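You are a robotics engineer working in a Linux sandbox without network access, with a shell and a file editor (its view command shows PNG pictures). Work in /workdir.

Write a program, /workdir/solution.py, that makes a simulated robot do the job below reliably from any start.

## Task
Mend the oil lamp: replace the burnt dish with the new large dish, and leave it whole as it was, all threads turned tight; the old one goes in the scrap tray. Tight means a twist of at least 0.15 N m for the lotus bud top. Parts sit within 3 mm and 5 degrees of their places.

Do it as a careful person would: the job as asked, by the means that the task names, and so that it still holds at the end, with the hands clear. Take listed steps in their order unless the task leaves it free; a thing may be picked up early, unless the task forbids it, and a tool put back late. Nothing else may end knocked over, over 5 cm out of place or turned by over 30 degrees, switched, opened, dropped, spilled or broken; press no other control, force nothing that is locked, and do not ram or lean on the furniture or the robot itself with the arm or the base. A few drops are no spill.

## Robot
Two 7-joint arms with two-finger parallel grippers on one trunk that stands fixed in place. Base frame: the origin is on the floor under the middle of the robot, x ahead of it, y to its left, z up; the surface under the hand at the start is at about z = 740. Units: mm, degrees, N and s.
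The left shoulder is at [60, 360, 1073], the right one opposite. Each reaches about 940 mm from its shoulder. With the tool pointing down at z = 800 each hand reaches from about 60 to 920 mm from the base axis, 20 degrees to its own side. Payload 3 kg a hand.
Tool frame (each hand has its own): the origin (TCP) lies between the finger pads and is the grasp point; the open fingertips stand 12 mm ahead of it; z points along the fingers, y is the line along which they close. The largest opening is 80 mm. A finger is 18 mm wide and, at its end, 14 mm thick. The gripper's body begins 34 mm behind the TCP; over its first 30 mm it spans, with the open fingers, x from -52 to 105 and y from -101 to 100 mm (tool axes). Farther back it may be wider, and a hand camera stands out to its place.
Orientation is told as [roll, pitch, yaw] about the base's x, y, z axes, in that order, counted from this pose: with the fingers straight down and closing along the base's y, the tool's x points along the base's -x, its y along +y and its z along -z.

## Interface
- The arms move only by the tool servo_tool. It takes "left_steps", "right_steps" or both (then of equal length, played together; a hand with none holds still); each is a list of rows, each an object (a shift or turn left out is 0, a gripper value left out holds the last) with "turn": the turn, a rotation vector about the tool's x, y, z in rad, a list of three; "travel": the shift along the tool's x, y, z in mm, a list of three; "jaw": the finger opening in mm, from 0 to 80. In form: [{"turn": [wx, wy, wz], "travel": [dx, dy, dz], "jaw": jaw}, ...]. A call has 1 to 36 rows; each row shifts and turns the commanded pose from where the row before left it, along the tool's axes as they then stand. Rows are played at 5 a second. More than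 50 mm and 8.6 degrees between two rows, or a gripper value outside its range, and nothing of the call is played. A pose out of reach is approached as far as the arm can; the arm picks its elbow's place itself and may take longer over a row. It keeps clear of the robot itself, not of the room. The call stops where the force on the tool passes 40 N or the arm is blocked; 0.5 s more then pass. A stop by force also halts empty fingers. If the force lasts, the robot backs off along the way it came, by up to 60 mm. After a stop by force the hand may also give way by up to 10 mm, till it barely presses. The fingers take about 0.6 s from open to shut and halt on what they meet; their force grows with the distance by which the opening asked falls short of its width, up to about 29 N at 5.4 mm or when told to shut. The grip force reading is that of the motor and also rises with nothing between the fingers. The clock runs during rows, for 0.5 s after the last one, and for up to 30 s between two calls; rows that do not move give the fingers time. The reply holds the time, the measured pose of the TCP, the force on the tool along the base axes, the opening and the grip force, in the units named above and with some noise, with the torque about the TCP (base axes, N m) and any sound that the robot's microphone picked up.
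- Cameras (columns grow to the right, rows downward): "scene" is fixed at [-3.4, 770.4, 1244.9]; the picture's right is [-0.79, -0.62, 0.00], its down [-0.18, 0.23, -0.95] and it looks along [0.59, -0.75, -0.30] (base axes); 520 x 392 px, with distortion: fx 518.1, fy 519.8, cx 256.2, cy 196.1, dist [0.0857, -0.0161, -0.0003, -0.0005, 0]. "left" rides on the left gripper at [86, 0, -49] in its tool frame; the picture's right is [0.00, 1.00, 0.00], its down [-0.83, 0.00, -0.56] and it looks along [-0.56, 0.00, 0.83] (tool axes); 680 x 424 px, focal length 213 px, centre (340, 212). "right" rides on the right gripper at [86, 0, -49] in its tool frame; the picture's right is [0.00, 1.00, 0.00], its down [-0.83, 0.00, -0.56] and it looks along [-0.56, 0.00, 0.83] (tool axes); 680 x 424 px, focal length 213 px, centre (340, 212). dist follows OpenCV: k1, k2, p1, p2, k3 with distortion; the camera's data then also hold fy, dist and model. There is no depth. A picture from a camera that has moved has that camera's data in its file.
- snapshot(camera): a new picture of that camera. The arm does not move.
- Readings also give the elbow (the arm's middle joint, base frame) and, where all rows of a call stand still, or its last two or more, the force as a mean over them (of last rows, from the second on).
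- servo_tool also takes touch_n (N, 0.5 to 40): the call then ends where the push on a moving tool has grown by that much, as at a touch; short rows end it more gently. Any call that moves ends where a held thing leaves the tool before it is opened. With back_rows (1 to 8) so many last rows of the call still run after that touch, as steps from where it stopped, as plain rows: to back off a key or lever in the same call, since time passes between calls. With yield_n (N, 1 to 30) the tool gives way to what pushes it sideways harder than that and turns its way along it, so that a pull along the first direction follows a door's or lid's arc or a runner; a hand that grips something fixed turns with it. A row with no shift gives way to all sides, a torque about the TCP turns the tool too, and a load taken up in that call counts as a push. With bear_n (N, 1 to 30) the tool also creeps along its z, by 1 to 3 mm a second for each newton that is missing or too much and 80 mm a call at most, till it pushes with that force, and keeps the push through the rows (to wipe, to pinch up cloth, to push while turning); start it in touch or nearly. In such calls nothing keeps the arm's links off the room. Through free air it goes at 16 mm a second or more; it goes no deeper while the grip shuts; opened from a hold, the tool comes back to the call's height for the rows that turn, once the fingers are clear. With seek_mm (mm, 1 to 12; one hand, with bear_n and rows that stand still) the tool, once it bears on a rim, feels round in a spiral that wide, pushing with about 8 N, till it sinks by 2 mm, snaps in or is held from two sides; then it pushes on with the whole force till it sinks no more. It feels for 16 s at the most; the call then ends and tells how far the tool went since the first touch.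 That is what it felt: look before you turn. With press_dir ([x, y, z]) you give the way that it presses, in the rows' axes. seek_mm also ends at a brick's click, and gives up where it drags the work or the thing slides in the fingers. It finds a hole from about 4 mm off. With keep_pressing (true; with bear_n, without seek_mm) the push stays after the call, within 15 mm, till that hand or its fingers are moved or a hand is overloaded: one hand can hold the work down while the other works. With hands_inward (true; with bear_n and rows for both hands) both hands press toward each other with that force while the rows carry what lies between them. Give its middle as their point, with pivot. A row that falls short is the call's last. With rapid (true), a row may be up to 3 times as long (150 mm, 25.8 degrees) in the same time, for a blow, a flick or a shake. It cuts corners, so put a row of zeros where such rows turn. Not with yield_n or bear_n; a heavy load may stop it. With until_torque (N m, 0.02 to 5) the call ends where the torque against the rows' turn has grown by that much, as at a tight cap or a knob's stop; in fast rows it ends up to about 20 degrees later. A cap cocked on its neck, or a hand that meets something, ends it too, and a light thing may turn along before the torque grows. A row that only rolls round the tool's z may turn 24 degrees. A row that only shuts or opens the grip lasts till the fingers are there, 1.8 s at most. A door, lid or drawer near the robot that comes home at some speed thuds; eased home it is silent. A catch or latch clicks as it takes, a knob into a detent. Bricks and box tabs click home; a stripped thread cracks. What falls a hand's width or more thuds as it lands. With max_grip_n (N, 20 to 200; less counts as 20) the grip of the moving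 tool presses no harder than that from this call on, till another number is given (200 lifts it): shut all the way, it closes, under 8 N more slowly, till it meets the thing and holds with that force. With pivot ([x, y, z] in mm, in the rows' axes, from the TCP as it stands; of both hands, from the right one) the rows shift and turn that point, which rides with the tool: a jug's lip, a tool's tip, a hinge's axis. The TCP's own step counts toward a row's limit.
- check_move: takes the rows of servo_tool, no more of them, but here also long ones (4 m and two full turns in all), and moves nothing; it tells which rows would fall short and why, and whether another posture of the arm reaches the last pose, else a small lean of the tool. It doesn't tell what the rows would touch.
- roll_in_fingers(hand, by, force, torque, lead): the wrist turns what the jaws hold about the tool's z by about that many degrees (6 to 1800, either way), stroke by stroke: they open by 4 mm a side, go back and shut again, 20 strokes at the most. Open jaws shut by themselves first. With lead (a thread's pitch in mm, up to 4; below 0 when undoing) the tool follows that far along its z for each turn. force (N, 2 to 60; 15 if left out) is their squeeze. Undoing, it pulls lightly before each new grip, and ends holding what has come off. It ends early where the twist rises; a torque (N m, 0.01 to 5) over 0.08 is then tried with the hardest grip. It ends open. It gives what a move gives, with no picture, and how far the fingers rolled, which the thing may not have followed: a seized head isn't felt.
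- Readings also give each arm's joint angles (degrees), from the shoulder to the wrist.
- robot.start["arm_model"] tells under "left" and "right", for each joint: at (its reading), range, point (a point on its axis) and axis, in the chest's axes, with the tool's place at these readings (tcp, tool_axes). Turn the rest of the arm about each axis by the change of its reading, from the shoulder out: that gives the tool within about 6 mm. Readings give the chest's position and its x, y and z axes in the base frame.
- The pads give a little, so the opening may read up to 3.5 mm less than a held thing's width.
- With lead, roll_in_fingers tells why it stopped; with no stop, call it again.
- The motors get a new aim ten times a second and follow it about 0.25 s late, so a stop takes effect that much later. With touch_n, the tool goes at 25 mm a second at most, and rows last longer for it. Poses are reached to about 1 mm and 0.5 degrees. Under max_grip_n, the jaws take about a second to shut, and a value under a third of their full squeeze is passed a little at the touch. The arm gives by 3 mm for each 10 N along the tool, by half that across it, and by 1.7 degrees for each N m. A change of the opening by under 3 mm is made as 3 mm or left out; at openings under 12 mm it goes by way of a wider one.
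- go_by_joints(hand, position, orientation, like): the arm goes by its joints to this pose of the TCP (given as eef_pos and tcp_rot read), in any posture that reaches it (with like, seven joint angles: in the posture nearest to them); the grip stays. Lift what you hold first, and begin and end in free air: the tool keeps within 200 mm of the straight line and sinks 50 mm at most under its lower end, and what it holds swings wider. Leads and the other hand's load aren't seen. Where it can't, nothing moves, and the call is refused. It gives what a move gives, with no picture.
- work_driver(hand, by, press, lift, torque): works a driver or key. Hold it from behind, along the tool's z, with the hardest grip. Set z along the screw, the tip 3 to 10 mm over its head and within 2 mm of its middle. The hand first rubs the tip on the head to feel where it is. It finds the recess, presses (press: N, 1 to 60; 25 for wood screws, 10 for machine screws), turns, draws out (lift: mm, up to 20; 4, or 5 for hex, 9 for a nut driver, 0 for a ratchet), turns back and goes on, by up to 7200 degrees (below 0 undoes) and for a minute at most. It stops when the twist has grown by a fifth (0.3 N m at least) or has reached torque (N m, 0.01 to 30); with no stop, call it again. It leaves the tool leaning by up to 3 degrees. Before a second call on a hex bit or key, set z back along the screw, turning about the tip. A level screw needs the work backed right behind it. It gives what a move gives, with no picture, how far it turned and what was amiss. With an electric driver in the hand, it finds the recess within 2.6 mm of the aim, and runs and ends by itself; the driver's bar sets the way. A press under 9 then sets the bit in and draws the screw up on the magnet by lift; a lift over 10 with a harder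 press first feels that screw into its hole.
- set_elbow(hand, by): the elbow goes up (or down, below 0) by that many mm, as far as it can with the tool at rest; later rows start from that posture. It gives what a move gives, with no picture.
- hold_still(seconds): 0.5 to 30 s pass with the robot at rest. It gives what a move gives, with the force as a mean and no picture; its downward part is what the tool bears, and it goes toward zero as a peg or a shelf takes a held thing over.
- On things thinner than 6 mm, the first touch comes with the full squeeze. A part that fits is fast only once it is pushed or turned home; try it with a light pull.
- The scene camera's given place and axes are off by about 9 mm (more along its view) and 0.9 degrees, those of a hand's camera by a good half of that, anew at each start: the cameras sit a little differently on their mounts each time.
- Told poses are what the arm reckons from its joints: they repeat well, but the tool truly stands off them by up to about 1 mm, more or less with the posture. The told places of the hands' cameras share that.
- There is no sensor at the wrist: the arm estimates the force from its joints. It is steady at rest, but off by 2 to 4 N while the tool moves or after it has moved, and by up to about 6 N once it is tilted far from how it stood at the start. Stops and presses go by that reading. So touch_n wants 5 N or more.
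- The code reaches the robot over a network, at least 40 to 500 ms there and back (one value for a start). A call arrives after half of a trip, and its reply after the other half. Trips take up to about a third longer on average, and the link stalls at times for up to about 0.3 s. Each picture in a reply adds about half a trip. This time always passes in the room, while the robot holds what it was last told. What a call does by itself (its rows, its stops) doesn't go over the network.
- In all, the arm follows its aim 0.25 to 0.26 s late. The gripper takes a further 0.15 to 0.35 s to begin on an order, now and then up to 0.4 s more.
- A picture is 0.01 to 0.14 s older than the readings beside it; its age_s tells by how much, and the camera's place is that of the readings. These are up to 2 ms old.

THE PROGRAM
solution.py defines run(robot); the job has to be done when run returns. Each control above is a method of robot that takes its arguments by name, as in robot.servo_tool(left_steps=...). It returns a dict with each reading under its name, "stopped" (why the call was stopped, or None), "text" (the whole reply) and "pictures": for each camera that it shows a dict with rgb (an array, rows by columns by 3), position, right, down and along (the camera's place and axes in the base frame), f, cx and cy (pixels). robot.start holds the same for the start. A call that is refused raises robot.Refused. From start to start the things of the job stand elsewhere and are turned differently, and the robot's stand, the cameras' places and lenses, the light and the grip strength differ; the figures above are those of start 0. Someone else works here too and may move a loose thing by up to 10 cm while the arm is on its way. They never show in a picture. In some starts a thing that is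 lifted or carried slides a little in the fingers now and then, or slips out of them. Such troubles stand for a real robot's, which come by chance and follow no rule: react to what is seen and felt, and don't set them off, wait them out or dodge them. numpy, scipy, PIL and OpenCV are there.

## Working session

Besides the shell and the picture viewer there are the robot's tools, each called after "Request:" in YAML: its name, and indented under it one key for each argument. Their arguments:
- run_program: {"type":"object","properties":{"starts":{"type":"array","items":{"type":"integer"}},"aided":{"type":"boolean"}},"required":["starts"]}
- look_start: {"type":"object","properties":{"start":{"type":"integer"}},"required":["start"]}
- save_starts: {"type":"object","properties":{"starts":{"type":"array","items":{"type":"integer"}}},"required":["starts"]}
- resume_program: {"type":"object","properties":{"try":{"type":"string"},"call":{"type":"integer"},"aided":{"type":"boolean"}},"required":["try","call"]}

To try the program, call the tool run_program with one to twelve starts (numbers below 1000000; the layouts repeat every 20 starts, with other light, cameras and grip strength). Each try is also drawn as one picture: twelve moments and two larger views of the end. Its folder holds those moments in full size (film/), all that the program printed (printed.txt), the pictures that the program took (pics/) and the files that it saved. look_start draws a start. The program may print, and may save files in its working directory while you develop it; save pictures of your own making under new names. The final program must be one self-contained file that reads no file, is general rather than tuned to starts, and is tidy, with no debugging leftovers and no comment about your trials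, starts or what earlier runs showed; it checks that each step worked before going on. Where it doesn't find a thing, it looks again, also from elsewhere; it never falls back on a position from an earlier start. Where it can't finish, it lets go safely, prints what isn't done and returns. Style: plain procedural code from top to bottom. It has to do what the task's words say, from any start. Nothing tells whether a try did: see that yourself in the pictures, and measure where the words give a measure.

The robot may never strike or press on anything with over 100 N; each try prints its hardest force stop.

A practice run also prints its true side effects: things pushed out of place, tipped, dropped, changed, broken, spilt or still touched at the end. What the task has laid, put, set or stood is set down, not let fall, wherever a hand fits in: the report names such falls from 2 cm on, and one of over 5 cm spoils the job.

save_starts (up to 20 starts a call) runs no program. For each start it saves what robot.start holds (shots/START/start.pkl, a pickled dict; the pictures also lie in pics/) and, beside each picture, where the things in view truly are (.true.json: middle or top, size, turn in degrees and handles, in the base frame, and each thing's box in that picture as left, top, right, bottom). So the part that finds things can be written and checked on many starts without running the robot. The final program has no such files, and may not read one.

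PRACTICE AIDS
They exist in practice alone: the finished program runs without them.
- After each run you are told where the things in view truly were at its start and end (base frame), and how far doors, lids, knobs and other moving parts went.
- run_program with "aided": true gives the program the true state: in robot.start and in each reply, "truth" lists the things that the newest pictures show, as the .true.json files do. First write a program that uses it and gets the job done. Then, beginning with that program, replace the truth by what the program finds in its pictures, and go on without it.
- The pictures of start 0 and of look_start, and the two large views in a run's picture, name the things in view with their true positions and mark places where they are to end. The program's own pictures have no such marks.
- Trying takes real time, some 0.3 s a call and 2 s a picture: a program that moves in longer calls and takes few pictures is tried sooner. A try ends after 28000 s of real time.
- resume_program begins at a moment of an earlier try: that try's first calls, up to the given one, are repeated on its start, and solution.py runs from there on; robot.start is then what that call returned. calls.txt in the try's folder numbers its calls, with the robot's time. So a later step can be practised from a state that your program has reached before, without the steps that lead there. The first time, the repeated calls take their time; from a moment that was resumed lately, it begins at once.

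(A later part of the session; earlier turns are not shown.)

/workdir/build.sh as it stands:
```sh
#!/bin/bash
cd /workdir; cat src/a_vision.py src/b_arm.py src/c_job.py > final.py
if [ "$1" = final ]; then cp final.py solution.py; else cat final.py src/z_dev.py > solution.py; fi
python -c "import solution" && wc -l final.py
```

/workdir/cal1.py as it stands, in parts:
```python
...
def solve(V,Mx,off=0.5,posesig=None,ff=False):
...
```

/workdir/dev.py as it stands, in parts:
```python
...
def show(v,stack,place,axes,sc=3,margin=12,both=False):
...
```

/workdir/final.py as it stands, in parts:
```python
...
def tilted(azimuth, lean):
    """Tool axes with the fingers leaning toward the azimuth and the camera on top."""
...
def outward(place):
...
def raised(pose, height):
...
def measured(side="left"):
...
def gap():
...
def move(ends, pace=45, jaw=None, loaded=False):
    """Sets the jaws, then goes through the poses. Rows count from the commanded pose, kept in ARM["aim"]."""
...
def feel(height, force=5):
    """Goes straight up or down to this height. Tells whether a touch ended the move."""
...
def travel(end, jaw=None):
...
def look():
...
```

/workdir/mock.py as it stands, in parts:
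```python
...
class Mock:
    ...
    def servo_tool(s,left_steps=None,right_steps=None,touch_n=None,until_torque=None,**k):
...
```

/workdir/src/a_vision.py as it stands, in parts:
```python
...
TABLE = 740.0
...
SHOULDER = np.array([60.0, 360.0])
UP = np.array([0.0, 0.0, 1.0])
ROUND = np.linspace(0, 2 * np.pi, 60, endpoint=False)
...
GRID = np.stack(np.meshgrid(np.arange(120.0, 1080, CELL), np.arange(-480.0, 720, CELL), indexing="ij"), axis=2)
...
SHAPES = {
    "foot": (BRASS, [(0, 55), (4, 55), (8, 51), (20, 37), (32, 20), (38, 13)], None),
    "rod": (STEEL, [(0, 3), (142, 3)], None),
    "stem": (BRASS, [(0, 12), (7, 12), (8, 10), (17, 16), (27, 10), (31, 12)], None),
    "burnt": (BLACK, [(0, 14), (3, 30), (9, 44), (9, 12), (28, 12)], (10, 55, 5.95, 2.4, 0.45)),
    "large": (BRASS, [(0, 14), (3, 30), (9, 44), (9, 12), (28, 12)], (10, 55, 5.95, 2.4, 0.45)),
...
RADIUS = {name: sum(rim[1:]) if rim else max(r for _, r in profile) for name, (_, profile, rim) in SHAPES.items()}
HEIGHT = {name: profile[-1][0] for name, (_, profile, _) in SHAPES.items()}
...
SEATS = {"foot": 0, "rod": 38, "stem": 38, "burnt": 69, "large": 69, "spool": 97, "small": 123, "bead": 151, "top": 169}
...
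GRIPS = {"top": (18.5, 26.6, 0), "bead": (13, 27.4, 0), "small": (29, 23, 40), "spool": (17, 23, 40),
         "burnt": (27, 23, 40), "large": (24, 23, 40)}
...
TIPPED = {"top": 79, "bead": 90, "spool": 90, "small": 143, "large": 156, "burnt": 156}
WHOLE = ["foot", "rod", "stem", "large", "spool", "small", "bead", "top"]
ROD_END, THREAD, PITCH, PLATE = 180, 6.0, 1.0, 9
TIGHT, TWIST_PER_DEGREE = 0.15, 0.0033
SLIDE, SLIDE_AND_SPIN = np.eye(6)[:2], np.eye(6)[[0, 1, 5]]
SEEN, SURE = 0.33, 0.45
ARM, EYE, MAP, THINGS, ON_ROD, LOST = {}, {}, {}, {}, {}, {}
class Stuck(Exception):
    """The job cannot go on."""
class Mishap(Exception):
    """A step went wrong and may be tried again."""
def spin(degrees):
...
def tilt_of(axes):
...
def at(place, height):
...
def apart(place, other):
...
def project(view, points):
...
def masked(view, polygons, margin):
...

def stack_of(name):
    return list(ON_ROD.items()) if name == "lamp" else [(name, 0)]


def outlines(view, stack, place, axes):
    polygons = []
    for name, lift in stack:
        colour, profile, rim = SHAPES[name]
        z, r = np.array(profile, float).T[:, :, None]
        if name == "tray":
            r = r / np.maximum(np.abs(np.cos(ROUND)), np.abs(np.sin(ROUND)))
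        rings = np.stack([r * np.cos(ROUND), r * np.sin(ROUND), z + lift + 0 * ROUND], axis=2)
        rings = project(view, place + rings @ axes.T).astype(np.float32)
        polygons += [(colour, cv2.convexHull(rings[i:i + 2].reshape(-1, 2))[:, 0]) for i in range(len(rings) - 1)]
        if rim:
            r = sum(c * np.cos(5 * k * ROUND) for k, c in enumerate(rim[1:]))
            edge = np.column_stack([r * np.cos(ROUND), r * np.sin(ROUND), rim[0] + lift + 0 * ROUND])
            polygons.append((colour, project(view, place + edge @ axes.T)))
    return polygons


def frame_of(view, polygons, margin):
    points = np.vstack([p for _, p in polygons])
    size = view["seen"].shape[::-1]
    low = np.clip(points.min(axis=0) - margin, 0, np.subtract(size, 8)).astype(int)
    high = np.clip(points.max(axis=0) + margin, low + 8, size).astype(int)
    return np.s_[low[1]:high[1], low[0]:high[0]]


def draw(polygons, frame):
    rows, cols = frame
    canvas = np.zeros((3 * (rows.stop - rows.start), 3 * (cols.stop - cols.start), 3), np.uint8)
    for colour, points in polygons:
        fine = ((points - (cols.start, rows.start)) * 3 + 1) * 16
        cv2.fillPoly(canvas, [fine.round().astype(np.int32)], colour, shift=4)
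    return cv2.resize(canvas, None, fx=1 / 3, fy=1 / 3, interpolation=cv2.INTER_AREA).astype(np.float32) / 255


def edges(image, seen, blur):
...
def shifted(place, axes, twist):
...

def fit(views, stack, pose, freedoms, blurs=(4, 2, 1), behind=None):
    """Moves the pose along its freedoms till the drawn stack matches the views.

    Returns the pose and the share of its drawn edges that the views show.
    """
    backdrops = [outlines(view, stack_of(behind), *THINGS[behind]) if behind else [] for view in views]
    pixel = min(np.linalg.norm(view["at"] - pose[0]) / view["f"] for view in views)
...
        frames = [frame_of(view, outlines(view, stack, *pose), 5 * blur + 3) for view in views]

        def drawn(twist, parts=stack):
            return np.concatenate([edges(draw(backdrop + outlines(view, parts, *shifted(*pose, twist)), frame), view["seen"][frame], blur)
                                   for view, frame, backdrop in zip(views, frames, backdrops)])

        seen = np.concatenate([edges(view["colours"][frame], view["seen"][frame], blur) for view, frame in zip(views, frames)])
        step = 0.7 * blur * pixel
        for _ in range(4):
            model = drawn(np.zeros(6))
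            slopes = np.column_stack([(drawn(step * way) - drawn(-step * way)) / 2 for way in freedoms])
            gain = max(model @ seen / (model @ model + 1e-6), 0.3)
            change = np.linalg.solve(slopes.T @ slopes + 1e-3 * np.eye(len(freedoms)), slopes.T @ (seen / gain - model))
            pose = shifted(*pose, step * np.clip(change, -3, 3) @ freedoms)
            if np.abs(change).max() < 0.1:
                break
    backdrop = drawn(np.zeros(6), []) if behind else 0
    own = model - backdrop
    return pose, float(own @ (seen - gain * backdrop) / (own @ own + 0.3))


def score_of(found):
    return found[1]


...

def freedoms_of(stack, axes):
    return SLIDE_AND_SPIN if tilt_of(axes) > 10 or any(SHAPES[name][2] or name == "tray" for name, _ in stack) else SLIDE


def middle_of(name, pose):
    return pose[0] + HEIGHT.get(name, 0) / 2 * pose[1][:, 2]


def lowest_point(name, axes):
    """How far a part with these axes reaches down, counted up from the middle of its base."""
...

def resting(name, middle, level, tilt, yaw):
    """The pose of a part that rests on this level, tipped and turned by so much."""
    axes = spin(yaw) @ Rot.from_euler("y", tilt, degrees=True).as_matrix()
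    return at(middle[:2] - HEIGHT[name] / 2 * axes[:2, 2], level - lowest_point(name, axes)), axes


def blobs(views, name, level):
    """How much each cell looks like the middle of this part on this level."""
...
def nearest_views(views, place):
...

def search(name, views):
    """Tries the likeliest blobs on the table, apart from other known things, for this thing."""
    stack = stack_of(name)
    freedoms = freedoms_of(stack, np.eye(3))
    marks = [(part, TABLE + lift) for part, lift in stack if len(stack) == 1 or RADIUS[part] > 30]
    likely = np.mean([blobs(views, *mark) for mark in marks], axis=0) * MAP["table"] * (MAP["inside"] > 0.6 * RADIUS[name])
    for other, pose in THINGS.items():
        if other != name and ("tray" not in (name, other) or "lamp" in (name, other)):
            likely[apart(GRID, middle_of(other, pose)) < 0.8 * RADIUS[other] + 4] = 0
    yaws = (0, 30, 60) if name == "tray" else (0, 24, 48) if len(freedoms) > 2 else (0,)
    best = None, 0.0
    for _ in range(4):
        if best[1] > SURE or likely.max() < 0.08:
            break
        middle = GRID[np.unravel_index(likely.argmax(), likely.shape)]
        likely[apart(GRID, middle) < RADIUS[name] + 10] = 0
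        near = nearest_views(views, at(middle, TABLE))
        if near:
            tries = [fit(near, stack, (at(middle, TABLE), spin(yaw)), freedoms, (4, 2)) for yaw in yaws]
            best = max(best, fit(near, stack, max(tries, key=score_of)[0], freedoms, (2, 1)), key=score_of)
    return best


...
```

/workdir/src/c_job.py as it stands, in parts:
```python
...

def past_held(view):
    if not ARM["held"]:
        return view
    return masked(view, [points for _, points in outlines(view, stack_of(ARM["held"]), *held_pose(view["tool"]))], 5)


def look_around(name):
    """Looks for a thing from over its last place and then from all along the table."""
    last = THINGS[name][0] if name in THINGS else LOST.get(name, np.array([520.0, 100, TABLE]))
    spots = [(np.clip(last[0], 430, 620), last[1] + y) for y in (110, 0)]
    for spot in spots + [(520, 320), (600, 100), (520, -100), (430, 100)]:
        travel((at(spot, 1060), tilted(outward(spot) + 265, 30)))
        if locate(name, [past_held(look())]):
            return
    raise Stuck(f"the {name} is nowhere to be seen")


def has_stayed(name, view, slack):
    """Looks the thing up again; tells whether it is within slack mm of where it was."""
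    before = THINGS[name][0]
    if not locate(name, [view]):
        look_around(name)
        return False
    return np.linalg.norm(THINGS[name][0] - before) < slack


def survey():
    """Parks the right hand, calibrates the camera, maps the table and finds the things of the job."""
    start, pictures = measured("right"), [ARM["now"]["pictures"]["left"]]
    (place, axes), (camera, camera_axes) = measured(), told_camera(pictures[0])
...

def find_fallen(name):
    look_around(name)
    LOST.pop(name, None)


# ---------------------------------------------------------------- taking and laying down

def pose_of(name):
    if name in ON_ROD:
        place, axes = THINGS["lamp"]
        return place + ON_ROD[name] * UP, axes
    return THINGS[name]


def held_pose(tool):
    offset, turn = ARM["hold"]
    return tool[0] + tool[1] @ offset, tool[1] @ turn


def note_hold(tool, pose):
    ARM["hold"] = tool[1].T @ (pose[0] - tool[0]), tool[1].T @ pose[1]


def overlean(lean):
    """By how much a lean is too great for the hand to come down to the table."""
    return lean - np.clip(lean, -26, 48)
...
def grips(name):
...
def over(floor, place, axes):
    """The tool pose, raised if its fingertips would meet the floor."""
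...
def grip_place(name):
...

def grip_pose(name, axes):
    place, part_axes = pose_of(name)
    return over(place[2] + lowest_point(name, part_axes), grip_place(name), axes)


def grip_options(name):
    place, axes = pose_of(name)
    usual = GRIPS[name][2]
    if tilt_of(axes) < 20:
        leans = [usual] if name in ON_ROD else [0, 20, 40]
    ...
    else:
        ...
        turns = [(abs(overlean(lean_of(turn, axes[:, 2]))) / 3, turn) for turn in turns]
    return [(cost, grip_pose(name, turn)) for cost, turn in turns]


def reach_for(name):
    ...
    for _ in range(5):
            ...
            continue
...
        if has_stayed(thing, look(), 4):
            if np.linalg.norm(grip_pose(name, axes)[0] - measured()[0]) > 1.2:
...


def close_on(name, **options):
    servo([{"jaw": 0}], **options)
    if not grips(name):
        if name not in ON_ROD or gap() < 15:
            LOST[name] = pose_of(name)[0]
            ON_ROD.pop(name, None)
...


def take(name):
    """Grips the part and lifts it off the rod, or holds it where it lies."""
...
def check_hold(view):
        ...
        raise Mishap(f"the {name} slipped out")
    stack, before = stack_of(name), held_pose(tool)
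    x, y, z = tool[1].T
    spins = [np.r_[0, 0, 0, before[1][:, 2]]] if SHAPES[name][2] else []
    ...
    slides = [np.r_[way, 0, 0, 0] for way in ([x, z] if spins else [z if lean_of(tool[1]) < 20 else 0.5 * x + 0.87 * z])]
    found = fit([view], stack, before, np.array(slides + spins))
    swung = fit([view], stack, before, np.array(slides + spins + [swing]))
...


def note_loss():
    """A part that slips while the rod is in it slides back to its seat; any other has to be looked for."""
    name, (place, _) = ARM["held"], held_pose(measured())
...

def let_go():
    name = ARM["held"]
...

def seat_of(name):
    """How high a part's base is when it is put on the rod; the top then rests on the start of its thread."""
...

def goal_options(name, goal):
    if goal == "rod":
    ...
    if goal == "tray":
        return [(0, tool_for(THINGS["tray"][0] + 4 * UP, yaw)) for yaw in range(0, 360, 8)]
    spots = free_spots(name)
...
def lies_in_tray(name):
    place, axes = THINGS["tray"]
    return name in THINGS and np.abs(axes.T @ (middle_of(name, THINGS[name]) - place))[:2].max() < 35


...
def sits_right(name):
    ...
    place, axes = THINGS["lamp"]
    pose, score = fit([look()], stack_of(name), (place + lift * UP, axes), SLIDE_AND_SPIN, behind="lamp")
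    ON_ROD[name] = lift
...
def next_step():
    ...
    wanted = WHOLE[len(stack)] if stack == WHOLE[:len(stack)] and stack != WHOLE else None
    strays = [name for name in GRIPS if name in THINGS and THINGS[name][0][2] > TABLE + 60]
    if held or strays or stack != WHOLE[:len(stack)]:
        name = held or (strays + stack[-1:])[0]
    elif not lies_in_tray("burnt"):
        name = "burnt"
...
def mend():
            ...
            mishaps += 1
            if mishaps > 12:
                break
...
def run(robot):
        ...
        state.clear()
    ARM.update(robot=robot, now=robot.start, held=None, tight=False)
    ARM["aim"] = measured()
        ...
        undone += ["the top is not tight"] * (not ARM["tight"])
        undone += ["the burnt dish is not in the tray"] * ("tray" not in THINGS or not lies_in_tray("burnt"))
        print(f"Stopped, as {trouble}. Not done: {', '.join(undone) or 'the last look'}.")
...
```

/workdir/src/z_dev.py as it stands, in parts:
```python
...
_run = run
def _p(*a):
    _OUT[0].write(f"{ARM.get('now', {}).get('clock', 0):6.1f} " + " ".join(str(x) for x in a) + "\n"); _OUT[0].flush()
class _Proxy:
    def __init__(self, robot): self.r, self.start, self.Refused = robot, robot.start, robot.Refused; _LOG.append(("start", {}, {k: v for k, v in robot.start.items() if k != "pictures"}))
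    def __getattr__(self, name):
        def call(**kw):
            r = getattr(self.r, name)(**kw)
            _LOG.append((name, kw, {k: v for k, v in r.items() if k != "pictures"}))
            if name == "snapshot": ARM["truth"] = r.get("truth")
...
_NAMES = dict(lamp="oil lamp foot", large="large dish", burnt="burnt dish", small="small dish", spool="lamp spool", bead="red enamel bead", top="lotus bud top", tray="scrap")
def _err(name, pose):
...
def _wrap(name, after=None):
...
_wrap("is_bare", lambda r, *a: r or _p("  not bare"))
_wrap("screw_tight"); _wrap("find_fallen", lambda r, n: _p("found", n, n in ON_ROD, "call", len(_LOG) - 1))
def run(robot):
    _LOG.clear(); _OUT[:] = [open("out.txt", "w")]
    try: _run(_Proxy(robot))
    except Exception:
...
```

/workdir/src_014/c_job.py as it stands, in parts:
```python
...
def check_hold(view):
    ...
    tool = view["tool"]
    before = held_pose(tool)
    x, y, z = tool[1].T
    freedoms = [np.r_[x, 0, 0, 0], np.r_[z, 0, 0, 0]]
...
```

```bash
cd /workdir && cp -r src src_017 && python - <<'E'
s=open('src/a_vision.py').read()
def rep(a,b):
    global s
    assert s.count(a)==1,(s.count(a),a)
    s=s.replace(a,b)
a=s.index('def stack_of');b=s.index('def frame_of')
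s=s[:a]+'''def stack_of(name):
    return list(ON_ROD.items()) if name == "lamp" else [(name, 0)]


def pose_of(name):
    if name in ON_ROD:
        place, axes = THINGS["lamp"]
        return place + ON_ROD[name] * UP, axes
    return THINGS[name]


def seat_of(name):
    """How high a part's base is when it is put on the rod; the top then rests on the start of its thread."""
    return SEATS[name] + THREAD * (name == "top")


def outlines(view, name, place, axes):
    """The thing's picture as polygons, each as (height of its part, colour, pixels)."""
    polygons = []
    for part, lift in stack_of(name):
        colour, profile, rim = SHAPES[part]
        z, r = np.array(profile, float).T[:, :, None]
        if part == "tray":
            r = r / np.maximum(np.abs(np.cos(ROUND)), np.abs(np.sin(ROUND)))
        rings = np.stack([r * np.cos(ROUND), r * np.sin(ROUND), z + lift + 0 * ROUND], axis=2)
        rings = project(view, place + rings @ axes.T).astype(np.float32)
        shapes = [cv2.convexHull(rings[i:i + 2].reshape(-1, 2))[:, 0] for i in range(len(rings) - 1)]
        if rim:
            r = sum(c * np.cos(5 * k * ROUND) for k, c in enumerate(rim[1:]))
            edge = np.column_stack([r * np.cos(ROUND), r * np.sin(ROUND), rim[0] + lift + 0 * ROUND])
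            shapes.append(project(view, place + edge @ axes.T))
        polygons += [(place[2] + lift, colour, pixels) for pixels in shapes]
    return polygons


'''+s[b:]
rep("np.vstack([p for _, p in polygons])","np.vstack([pixels for _, _, pixels in polygons])")
rep('''    for colour, points in polygons:
        fine = ((points -''','''    for _, colour, pixels in sorted(polygons, key=lambda polygon: polygon[0]):
        fine = ((pixels -''')
a=s.index('def fit(');b=s.index('def score_of')
s=s[:a]+'''def fit(views, name, pose, freedoms, blurs=(4, 2, 1)):
    """Moves the pose along its freedoms till the thing, drawn among the other things, matches the views.

    Returns the pose and the share of the thing's drawn edges that the views show.
    """
    backdrops = [[polygon for other in THINGS if other != name for polygon in outlines(view, other, *THINGS[other])]
                 for view in views]
    pixel = min(np.linalg.norm(view["at"] - pose[0]) / view["f"] for view in views)
    for blur in np.divide(blurs, min(pixel, 1)):
        frames = [frame_of(view, outlines(view, name, *pose), 5 * blur + 3) for view in views]

        def drawn(twist, others=True):
            own = [[] if twist is None else outlines(view, name, *shifted(*pose, twist)) for view in views]
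            return np.concatenate([edges(draw(backdrop * others + polygons, frame), view["seen"][frame], blur)
                                   for view, frame, backdrop, polygons in zip(views, frames, backdrops, own)])

        seen = np.concatenate([edges(view["colours"][frame], view["seen"][frame], blur) for view, frame in zip(views, frames)])
        step = 0.7 * blur * pixel
        for rounds_left in range(4, -1, -1):
            model = drawn(np.zeros(6))
            gain = max(model @ seen / (model @ model + 1e-6), 0.3)
            if not rounds_left or not len(freedoms):
                break
            slopes = np.column_stack([(drawn(step * way) - drawn(-step * way)) / 2 for way in freedoms])
            change = np.linalg.solve(slopes.T @ slopes + 1e-3 * np.eye(len(freedoms)), slopes.T @ (seen / gain - model))
            pose = shifted(*pose, step * np.clip(change, -3, 3) @ freedoms)
            if np.abs(change).max() < 0.1:
                break
    backdrop, alone = drawn(None), drawn(np.zeros(6), False)
    own = drawn(np.zeros(6)) - backdrop
    return pose, float(own @ (seen - gain * backdrop) / (max(own @ own, 0.3 * alone @ alone) + 0.3))


'''+s[b:]
a=s.index('def freedoms_of');b=s.index('def middle_of')
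s=s[:a]+'''def freedoms_of(name, axes):
    return SLIDE if name in ("top", "bead", "spool") and tilt_of(axes) < 10 or name == "lamp" and len(ON_ROD) < 4 else SLIDE_AND_SPIN


'''+s[b:]
a=s.index('def search(')
s=s[:a]+'''def likely_spots(name, views):
    """The middles of the likeliest blobs for this thing on the table, apart from other known things."""
    marks = [(part, TABLE + lift) for part, lift in stack_of(name) if name != "lamp" or RADIUS[part] > 30]
    likely = np.mean([blobs(views, *mark) for mark in marks], axis=0) * MAP["table"] * (MAP["inside"] > 0.6 * RADIUS[name])
    for other, pose in THINGS.items():
        if other != name and ("tray" not in (name, other) or "lamp" in (name, other)):
            likely[apart(GRID, middle_of(other, pose)) < 0.8 * RADIUS[other] + 4] = 0
    spots = []
    while len(spots) < 4 and likely.max() > 0.08:
        spots.append(at(GRID[np.unravel_index(likely.argmax(), likely.shape)], TABLE))
        likely[apart(GRID, spots[-1]) < RADIUS[name] + 10] = 0
    return spots


def yaws_of(name):
    return (0, 30, 60) if name == "tray" else (0, 24, 48) if len(freedoms_of(name, np.eye(3))) > 2 else (0,)


def best_fit(name, views, poses, freedoms=None, blurs=(4, 2, 1)):
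    """Fits each of the poses to the views nearest to it; the best comes first."""
    fits = [fit(nearest_views(views, place), name, (place, axes), freedoms_of(name, axes) if freedoms is None else freedoms, blurs)
            for place, axes in poses if nearest_views(views, place)]
    return sorted(fits, key=score_of, reverse=True) + [(None, 0.0)]


def in_tray(place, margin=0):
    return "tray" in THINGS and np.abs(THINGS["tray"][1].T @ (place - THINGS["tray"][0]))[:2].max() < RADIUS["tray"] - margin


def search(name, views):
    """The best fit for a thing that stands upright somewhere on the table."""
    best = None, 0.0
    for spot in likely_spots(name, views):
        if best[1] < SURE:
            level = TABLE + TRAY_FLOOR * (name in GRIPS and in_tray(spot))
            best = max(best, best_fit(name, views, [(at(spot, level), spin(yaw)) for yaw in yaws_of(name)])[0], key=score_of)
    return best


def search_fallen(name, views):
    """The best fit for a part that stands or lies on the table, in the tray or in a dish."""
    spots = [spot + TRAY_FLOOR * in_tray(spot) * UP for spot in likely_spots(name, views)]
    for dish in ("burnt", "large", "small"):
        if not SHAPES[name][2] and (dish in ON_ROD or dish in THINGS):
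            spots += [pose_of(dish)[0] + PLATE * UP + radius * spin(angle)[:, 0]
                      for radius in range(24, int(RADIUS[dish]) - 15, 14) for angle in range(0, 360, 30)]
    turns = [(0, yaw) for yaw in yaws_of(name)] + [(TIPPED[name], yaw) for yaw in range(0, 180 if TIPPED[name] == 90 else 360, 30)]
    rough = best_fit(name, views, [resting(name, spot, *turn) for spot in spots for turn in turns], [], (4,))[:-1]
    upright = [pose for pose, _ in rough if tilt_of(pose[1]) < 10]
    return best_fit(name, views, upright[:3] + [pose for pose, _ in rough[:5]])[0]


def locate(name, views):
    """Fits the thing where it was last seen, else searches for it. Tells whether it was found."""
    pose, score = best_fit(name, views, [THINGS[name]] if name in THINGS else [])[0]
    if score < SURE:
        pose, score = max((pose, score), search(name, views), key=score_of)
    if score > SEEN:
        THINGS[name] = pose
    return score > SEEN
'''
rep('''def resting(name, middle, level, tilt, yaw):
    """The pose of a part that rests on this level, tipped and turned by so much."""''','''def resting(name, spot, tilt, yaw):
    """The pose of a part that rests with its middle over this spot, tipped and turned by so much."""''')
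rep("at(middle[:2] - HEIGHT[name] / 2 * axes[:2, 2], level - lowest_point(name, axes))","at(spot - HEIGHT[name] / 2 * axes[:, 2], spot[2] - lowest_point(name, axes))")
rep("ROD_END, THREAD, PITCH, PLATE = 180, 6.0, 1.0, 9","ROD_END, THREAD, PITCH, PLATE, TRAY_FLOOR = 180, 6.0, 1.0, 9, 4")
open('src/a_vision.py','w').write(s)

s=open('src/c_job.py').read()
a=s.index('def past_held');b=s.index('def has_stayed')
s=s[:a]+'''def past_held(view):
    if not ARM["held"]:
        return view
    return masked(view, [pixels for _, _, pixels in outlines(view, ARM["held"], *held_pose(view["tool"]))], 5)


def views_round(place):
    """Gathers views, first from three sides of the place and then from all along the table."""
    views = []
    sides = [place[:2] + offset for offset in ((0, 190), (-130, 20), (130, 20))]
    for spot in sides + [(600, -60), (430, -60), (430, 200), (680, 200), (560, 440)]:
        angle, reach = outward(spot), np.clip(apart(np.array(spot), SHOULDER), 360, 720)
        travel((at(SHOULDER, 1040) + reach * spin(angle)[:, 0], tilted(angle + 275, 30)))
        views.append(past_held(look()))
        yield views


def look_around(name):
    """Looks for a thing that is not where it was."""
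    for views in views_round(THINGS[name][0] if name in THINGS else at((520, 0), TABLE)):
        if locate(name, views):
            return
        if name in GRIPS and name in THINGS and len(views) > 2:
            LOST[name] = THINGS.pop(name)[0]
            raise Mishap(f"the {name} is gone")
    raise Stuck(f"the {name} is nowhere to be seen")


'''+s[b:]
a=s.index('def find_fallen');b=s.index('def held_pose')
s=s[:a]+'''def find_fallen(name):
    """Looks for a lost part. One that is back on the rod is taken again, which also proves that it is."""
    (lamp, axes), (under, lift) = THINGS["lamp"], list(ON_ROD.items())[-1]
    seats = [(lamp + seat_of(name) * UP, axes)] * (lift + HEIGHT[under] == SEATS[name] and apart(LOST[name], lamp) < 80)
    for views in views_round(LOST[name]):
        if len(views) in (3, 5, 8):
            locate("lamp", views)
            seated = best_fit(name, views, [(at(THINGS["lamp"][0], place[2]), axes) for place, axes in seats], [], (2,))[0]
            pose, score = search_fallen(name, views)
            if max(seated[1], score) > SURE:
                break
    if score > max(seated[1], SEEN):
        THINGS[name] = pose
    elif seats:
        ON_ROD[name] = seat_of(name)
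    else:
        raise Stuck(f"the {name} is nowhere to be seen")
    del LOST[name]
    if name in ON_ROD:
        take(name)


# ---------------------------------------------------------------- taking and laying down

'''+s[b:]
rep('''    stack, before = stack_of(name), held_pose(tool)
''','''    before = held_pose(tool)
''')
s=s.replace("fit([view], stack, before","fit([view], name, before")
a=s.index('def note_loss');b=s.index('def let_go')
s=s[:a]+s[b:]
a=s.index('def seat_of');b=s.index('def goal_options')
s=s[:a]+s[b:]
rep('''                note_loss()
''','''                LOST[ARM["held"]], ARM["held"] = held_pose(measured())[0], None
''')
rep('''fit([look()], stack_of(name), (place + lift * UP, axes), SLIDE_AND_SPIN, behind="lamp")''','''fit([look()], name, (place + lift * UP, axes), SLIDE_AND_SPIN)''')
rep('THINGS["tray"][0] + 4 * UP','THINGS["tray"][0] + TRAY_FLOOR * UP')
rep('''    place, axes = THINGS["tray"]
    return name in THINGS and np.abs(axes.T @ (middle_of(name, THINGS[name]) - place))[:2].max() < 35
''','''    return name in THINGS and in_tray(middle_of(name, THINGS[name]), RADIUS[name] - 16)
''')
rep('''("tray" not in THINGS or not lies_in_tray("burnt"))''','''(not lies_in_tray("burnt"))''')
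rep('''def grip_pose(name, axes):
    place, part_axes = pose_of(name)
    return over(place[2] + lowest_point(name, part_axes), grip_place(name), axes)
''','''def floor_of(name):
    place, axes = pose_of(name)
    return place[2] + lowest_point(name, axes)


def grip_pose(name, axes):
    return over(floor_of(name), grip_place(name), axes)
''')
rep('''    return [(cost, grip_pose(name, turn)) for cost, turn in turns]''','''    failed = [turn for part, turn in ARM["failed grips"] if part == name]
    return [(cost + 3 * sum(np.trace(turn.T @ other) > 2.7 for other in failed), grip_pose(name, turn)) for cost, turn in turns]''')
rep('''        move([(at(grip_place(name), hover[0][2] - 15), axes), grip_pose(name, axes)], 13)
''','''        grip = grip_pose(name, axes)
        move([raised(grip, hover[0][2] - 10), raised(grip, grip[0][2] + 35)], 13)
        if feel(grip[0][2], 12):
            ARM["failed grips"].append((name, axes))
            raise Mishap(f"the fingers meet something on their way to the {name}")
''')
rep('''    if not grips(name):
        if name not in ON_ROD or gap() < 15:''','''    if not grips(name):
        ARM["failed grips"].append((name, ARM["aim"][1]))
        if name not in ON_ROD or gap() < 15:''')
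rep('ARM.update(robot=robot, now=robot.start, held=None, tight=False)','ARM.update(robot=robot, now=robot.start, held=None, tight=False, failed=[])')
s=s.replace('ARM["failed grips"]','ARM["failed"]')
rep('''    strays = [name for name in GRIPS if name in THINGS and THINGS[name][0][2] > TABLE + 60]
    if held or strays or stack != WHOLE[:len(stack)]:
        name = held or (strays + stack[-1:])[0]
''','''    strays = [name for name in GRIPS if name in THINGS and name != "burnt" and floor_of(name) > TABLE + 2]
    if held or strays or stack != WHOLE[:len(stack)]:
        roof = TABLE + ON_ROD.get("small", 0)
        name = held or ([name for name in strays if not TABLE + 60 < floor_of(name) < roof] + stack[-1:])[0]
''')
rep("mishaps > 12","mishaps > 10")
open('src/c_job.py','w').write(s)
E
grep -n "stack_of\|outlines" src/*.py mock.py | cut -c1-140
```

```text
src/a_vision.py:218:def stack_of(name):
src/a_vision.py:234:def outlines(view, name, place, axes):
src/a_vision.py:237:    for part, lift in stack_of(name):
src/a_vision.py:286:    backdrops = [[polygon for other in THINGS if other != name for polygon in outlines(view, other, *THINGS[other])]
src/a_vision.py:290:        frames = [frame_of(view, outlines(view, name, *pose), 5 * blur + 3) for view in views]
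src/a_vision.py:293:            own = [[] if twist is None else outlines(view, name, *shifted(*pose, twist)) for view in views]
src/a_vision.py:384:    marks = [(part, TABLE + lift) for part, lift in stack_of(name) if name != "lamp" or RADIUS[part] > 30]
src/b_arm.py:140:        for part, lift in stack_of(name) if name != ignore else []:
src/c_job.py:8:    return masked(view, [pixels for _, _, pixels in outlines(view, ARM["held"], *held_pose(view["tool"]))], 5)
src/v.py:70:def outlines(view, stack, place, axes):
src/v.py:116:        frames = [frame_of(v, outlines(v, stack, place, axes), 5 * blur + 3) for v in views]
src/v.py:120:            return np.concatenate([edges(draw(outlines(v, stack, *pose), f), v["seen"][f], blur) for v, f in zip(views, frames)
mock.py:27:                for st,pose in pic['mock']: P+=M.outlines(v,st,*pose)
```

```bash
cd /workdir && rm src/v.py && sed -i 's/P+=M.outlines(v,st,\*pose)/P+=M.outlines(v,st[0][0],*pose)/' mock.py && python - <<'E'
s=open('src/z_dev.py').read()
def rep(a,b):
    global s
    assert s.count(a)==1,(s.count(a),a)
    s=s.replace(a,b)
rep('''            r = getattr(self.r, name)(**kw)
''','''            slip = name == "servo_tool" and _inject(kw)
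            r = getattr(self.r, name)(**kw)
            if slip:
                r = self.r.servo_tool(left_steps=[{"jaw": 0}, {}]); r["stopped"] = "injected slip"
''')
rep('''class _Proxy:''','''INJECT = 0
_PLAN, _WAY = {}, [0]
def _plan(start):
    rng = np.random.default_rng(int(abs(start["left_eef_pos"][0] * 1e4 + start["right_eef_pos"][1] * 10)))
    _PLAN.clear()
    for name in ("top", "bead", "small", "spool", "burnt", "large"):
        for where in ("rod", "table"):
            if INJECT and rng.random() < INJECT * (1.5 if name in ("top", "bead") and where == "rod" else 1):
                _PLAN[name, where] = rng.uniform(25, 70) if rng.random() < 0.8 else rng.uniform(70, 300)
    _p("plan", {k: round(v) for k, v in _PLAN.items()})
def _inject(kw):
    if not ARM.get("held"):
        _WAY[:] = [0, "rod" if ARM.get("aim") and ARM["aim"][0][2] > 800 else "table"]; return False
    key = ARM["held"], _WAY[1]
    if key not in _PLAN or len(kw) > 1: return False
    for i, row in enumerate(kw["left_steps"]):
        d = np.linalg.norm(row.get("travel", 0))
        if _WAY[0] + d > _PLAN[key]:
            t = (_PLAN.pop(key) - _WAY[0]) / d
            kw["left_steps"] = kw["left_steps"][:i] + [{k: (np.array(v) * t).tolist() for k, v in row.items()}, {"jaw": gap() + 9}, {}, {}]
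            return True
        _WAY[0] += d
class _Proxy:''')
rep('''    try: _run(''','''    _plan(robot.start)
    try: _run(''')
rep('''_wrap("screw_tight");''','''_wrap("search_fallen", lambda r, n, v: _p("  fallen", n, len(v), f"s{r[1]:.2f}", r[0] and _err(n, r[0]), [(t["centre"], t["tilt"]) for t in ARM.get("truth") or [] if t["name"] == _NAMES[n]]))
_wrap("screw_tight");''')
open('src/z_dev.py','w').write(s)
E
./build.sh && time python mock.py 5;  grep -E "RAISED|SLID|False s" /tmp/out.txt
```

```text
1152 final.py
   rammed top -2
The top is tight; after the last steps it still bore up to 0.28 N m
5 True [-0.0, 0.0] 450 183 (np.float64(0.9), 'tray', [421.0, -100.0, 763.0]) (9, 7, [520.0, 100.0, 1130.0]) cpu 15
real	0m15.209s
user	0m17.051s
sys	0m0.112s
```

```bash
cd /workdir && sed -i 's/^INJECT = 0$/INJECT = 0.22/' src/z_dev.py && ./build.sh && cat > rep.sh <<'E'
#!/bin/bash
for d in runs/$1_start*; do echo "== $d"; grep -E "plan|SLID|RAISED|False s|fallen|found|not bare|Error|choose None|left the tool|sits False" $d/out.txt | grep -v "^.*put_on_rod RAISED\|take RAISED stopped\|RAISED injected" | cut -c1-${2:-150} | head -${3:-14}; done
E
chmod +x rep.sh
```

```text
1152 final.py
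```

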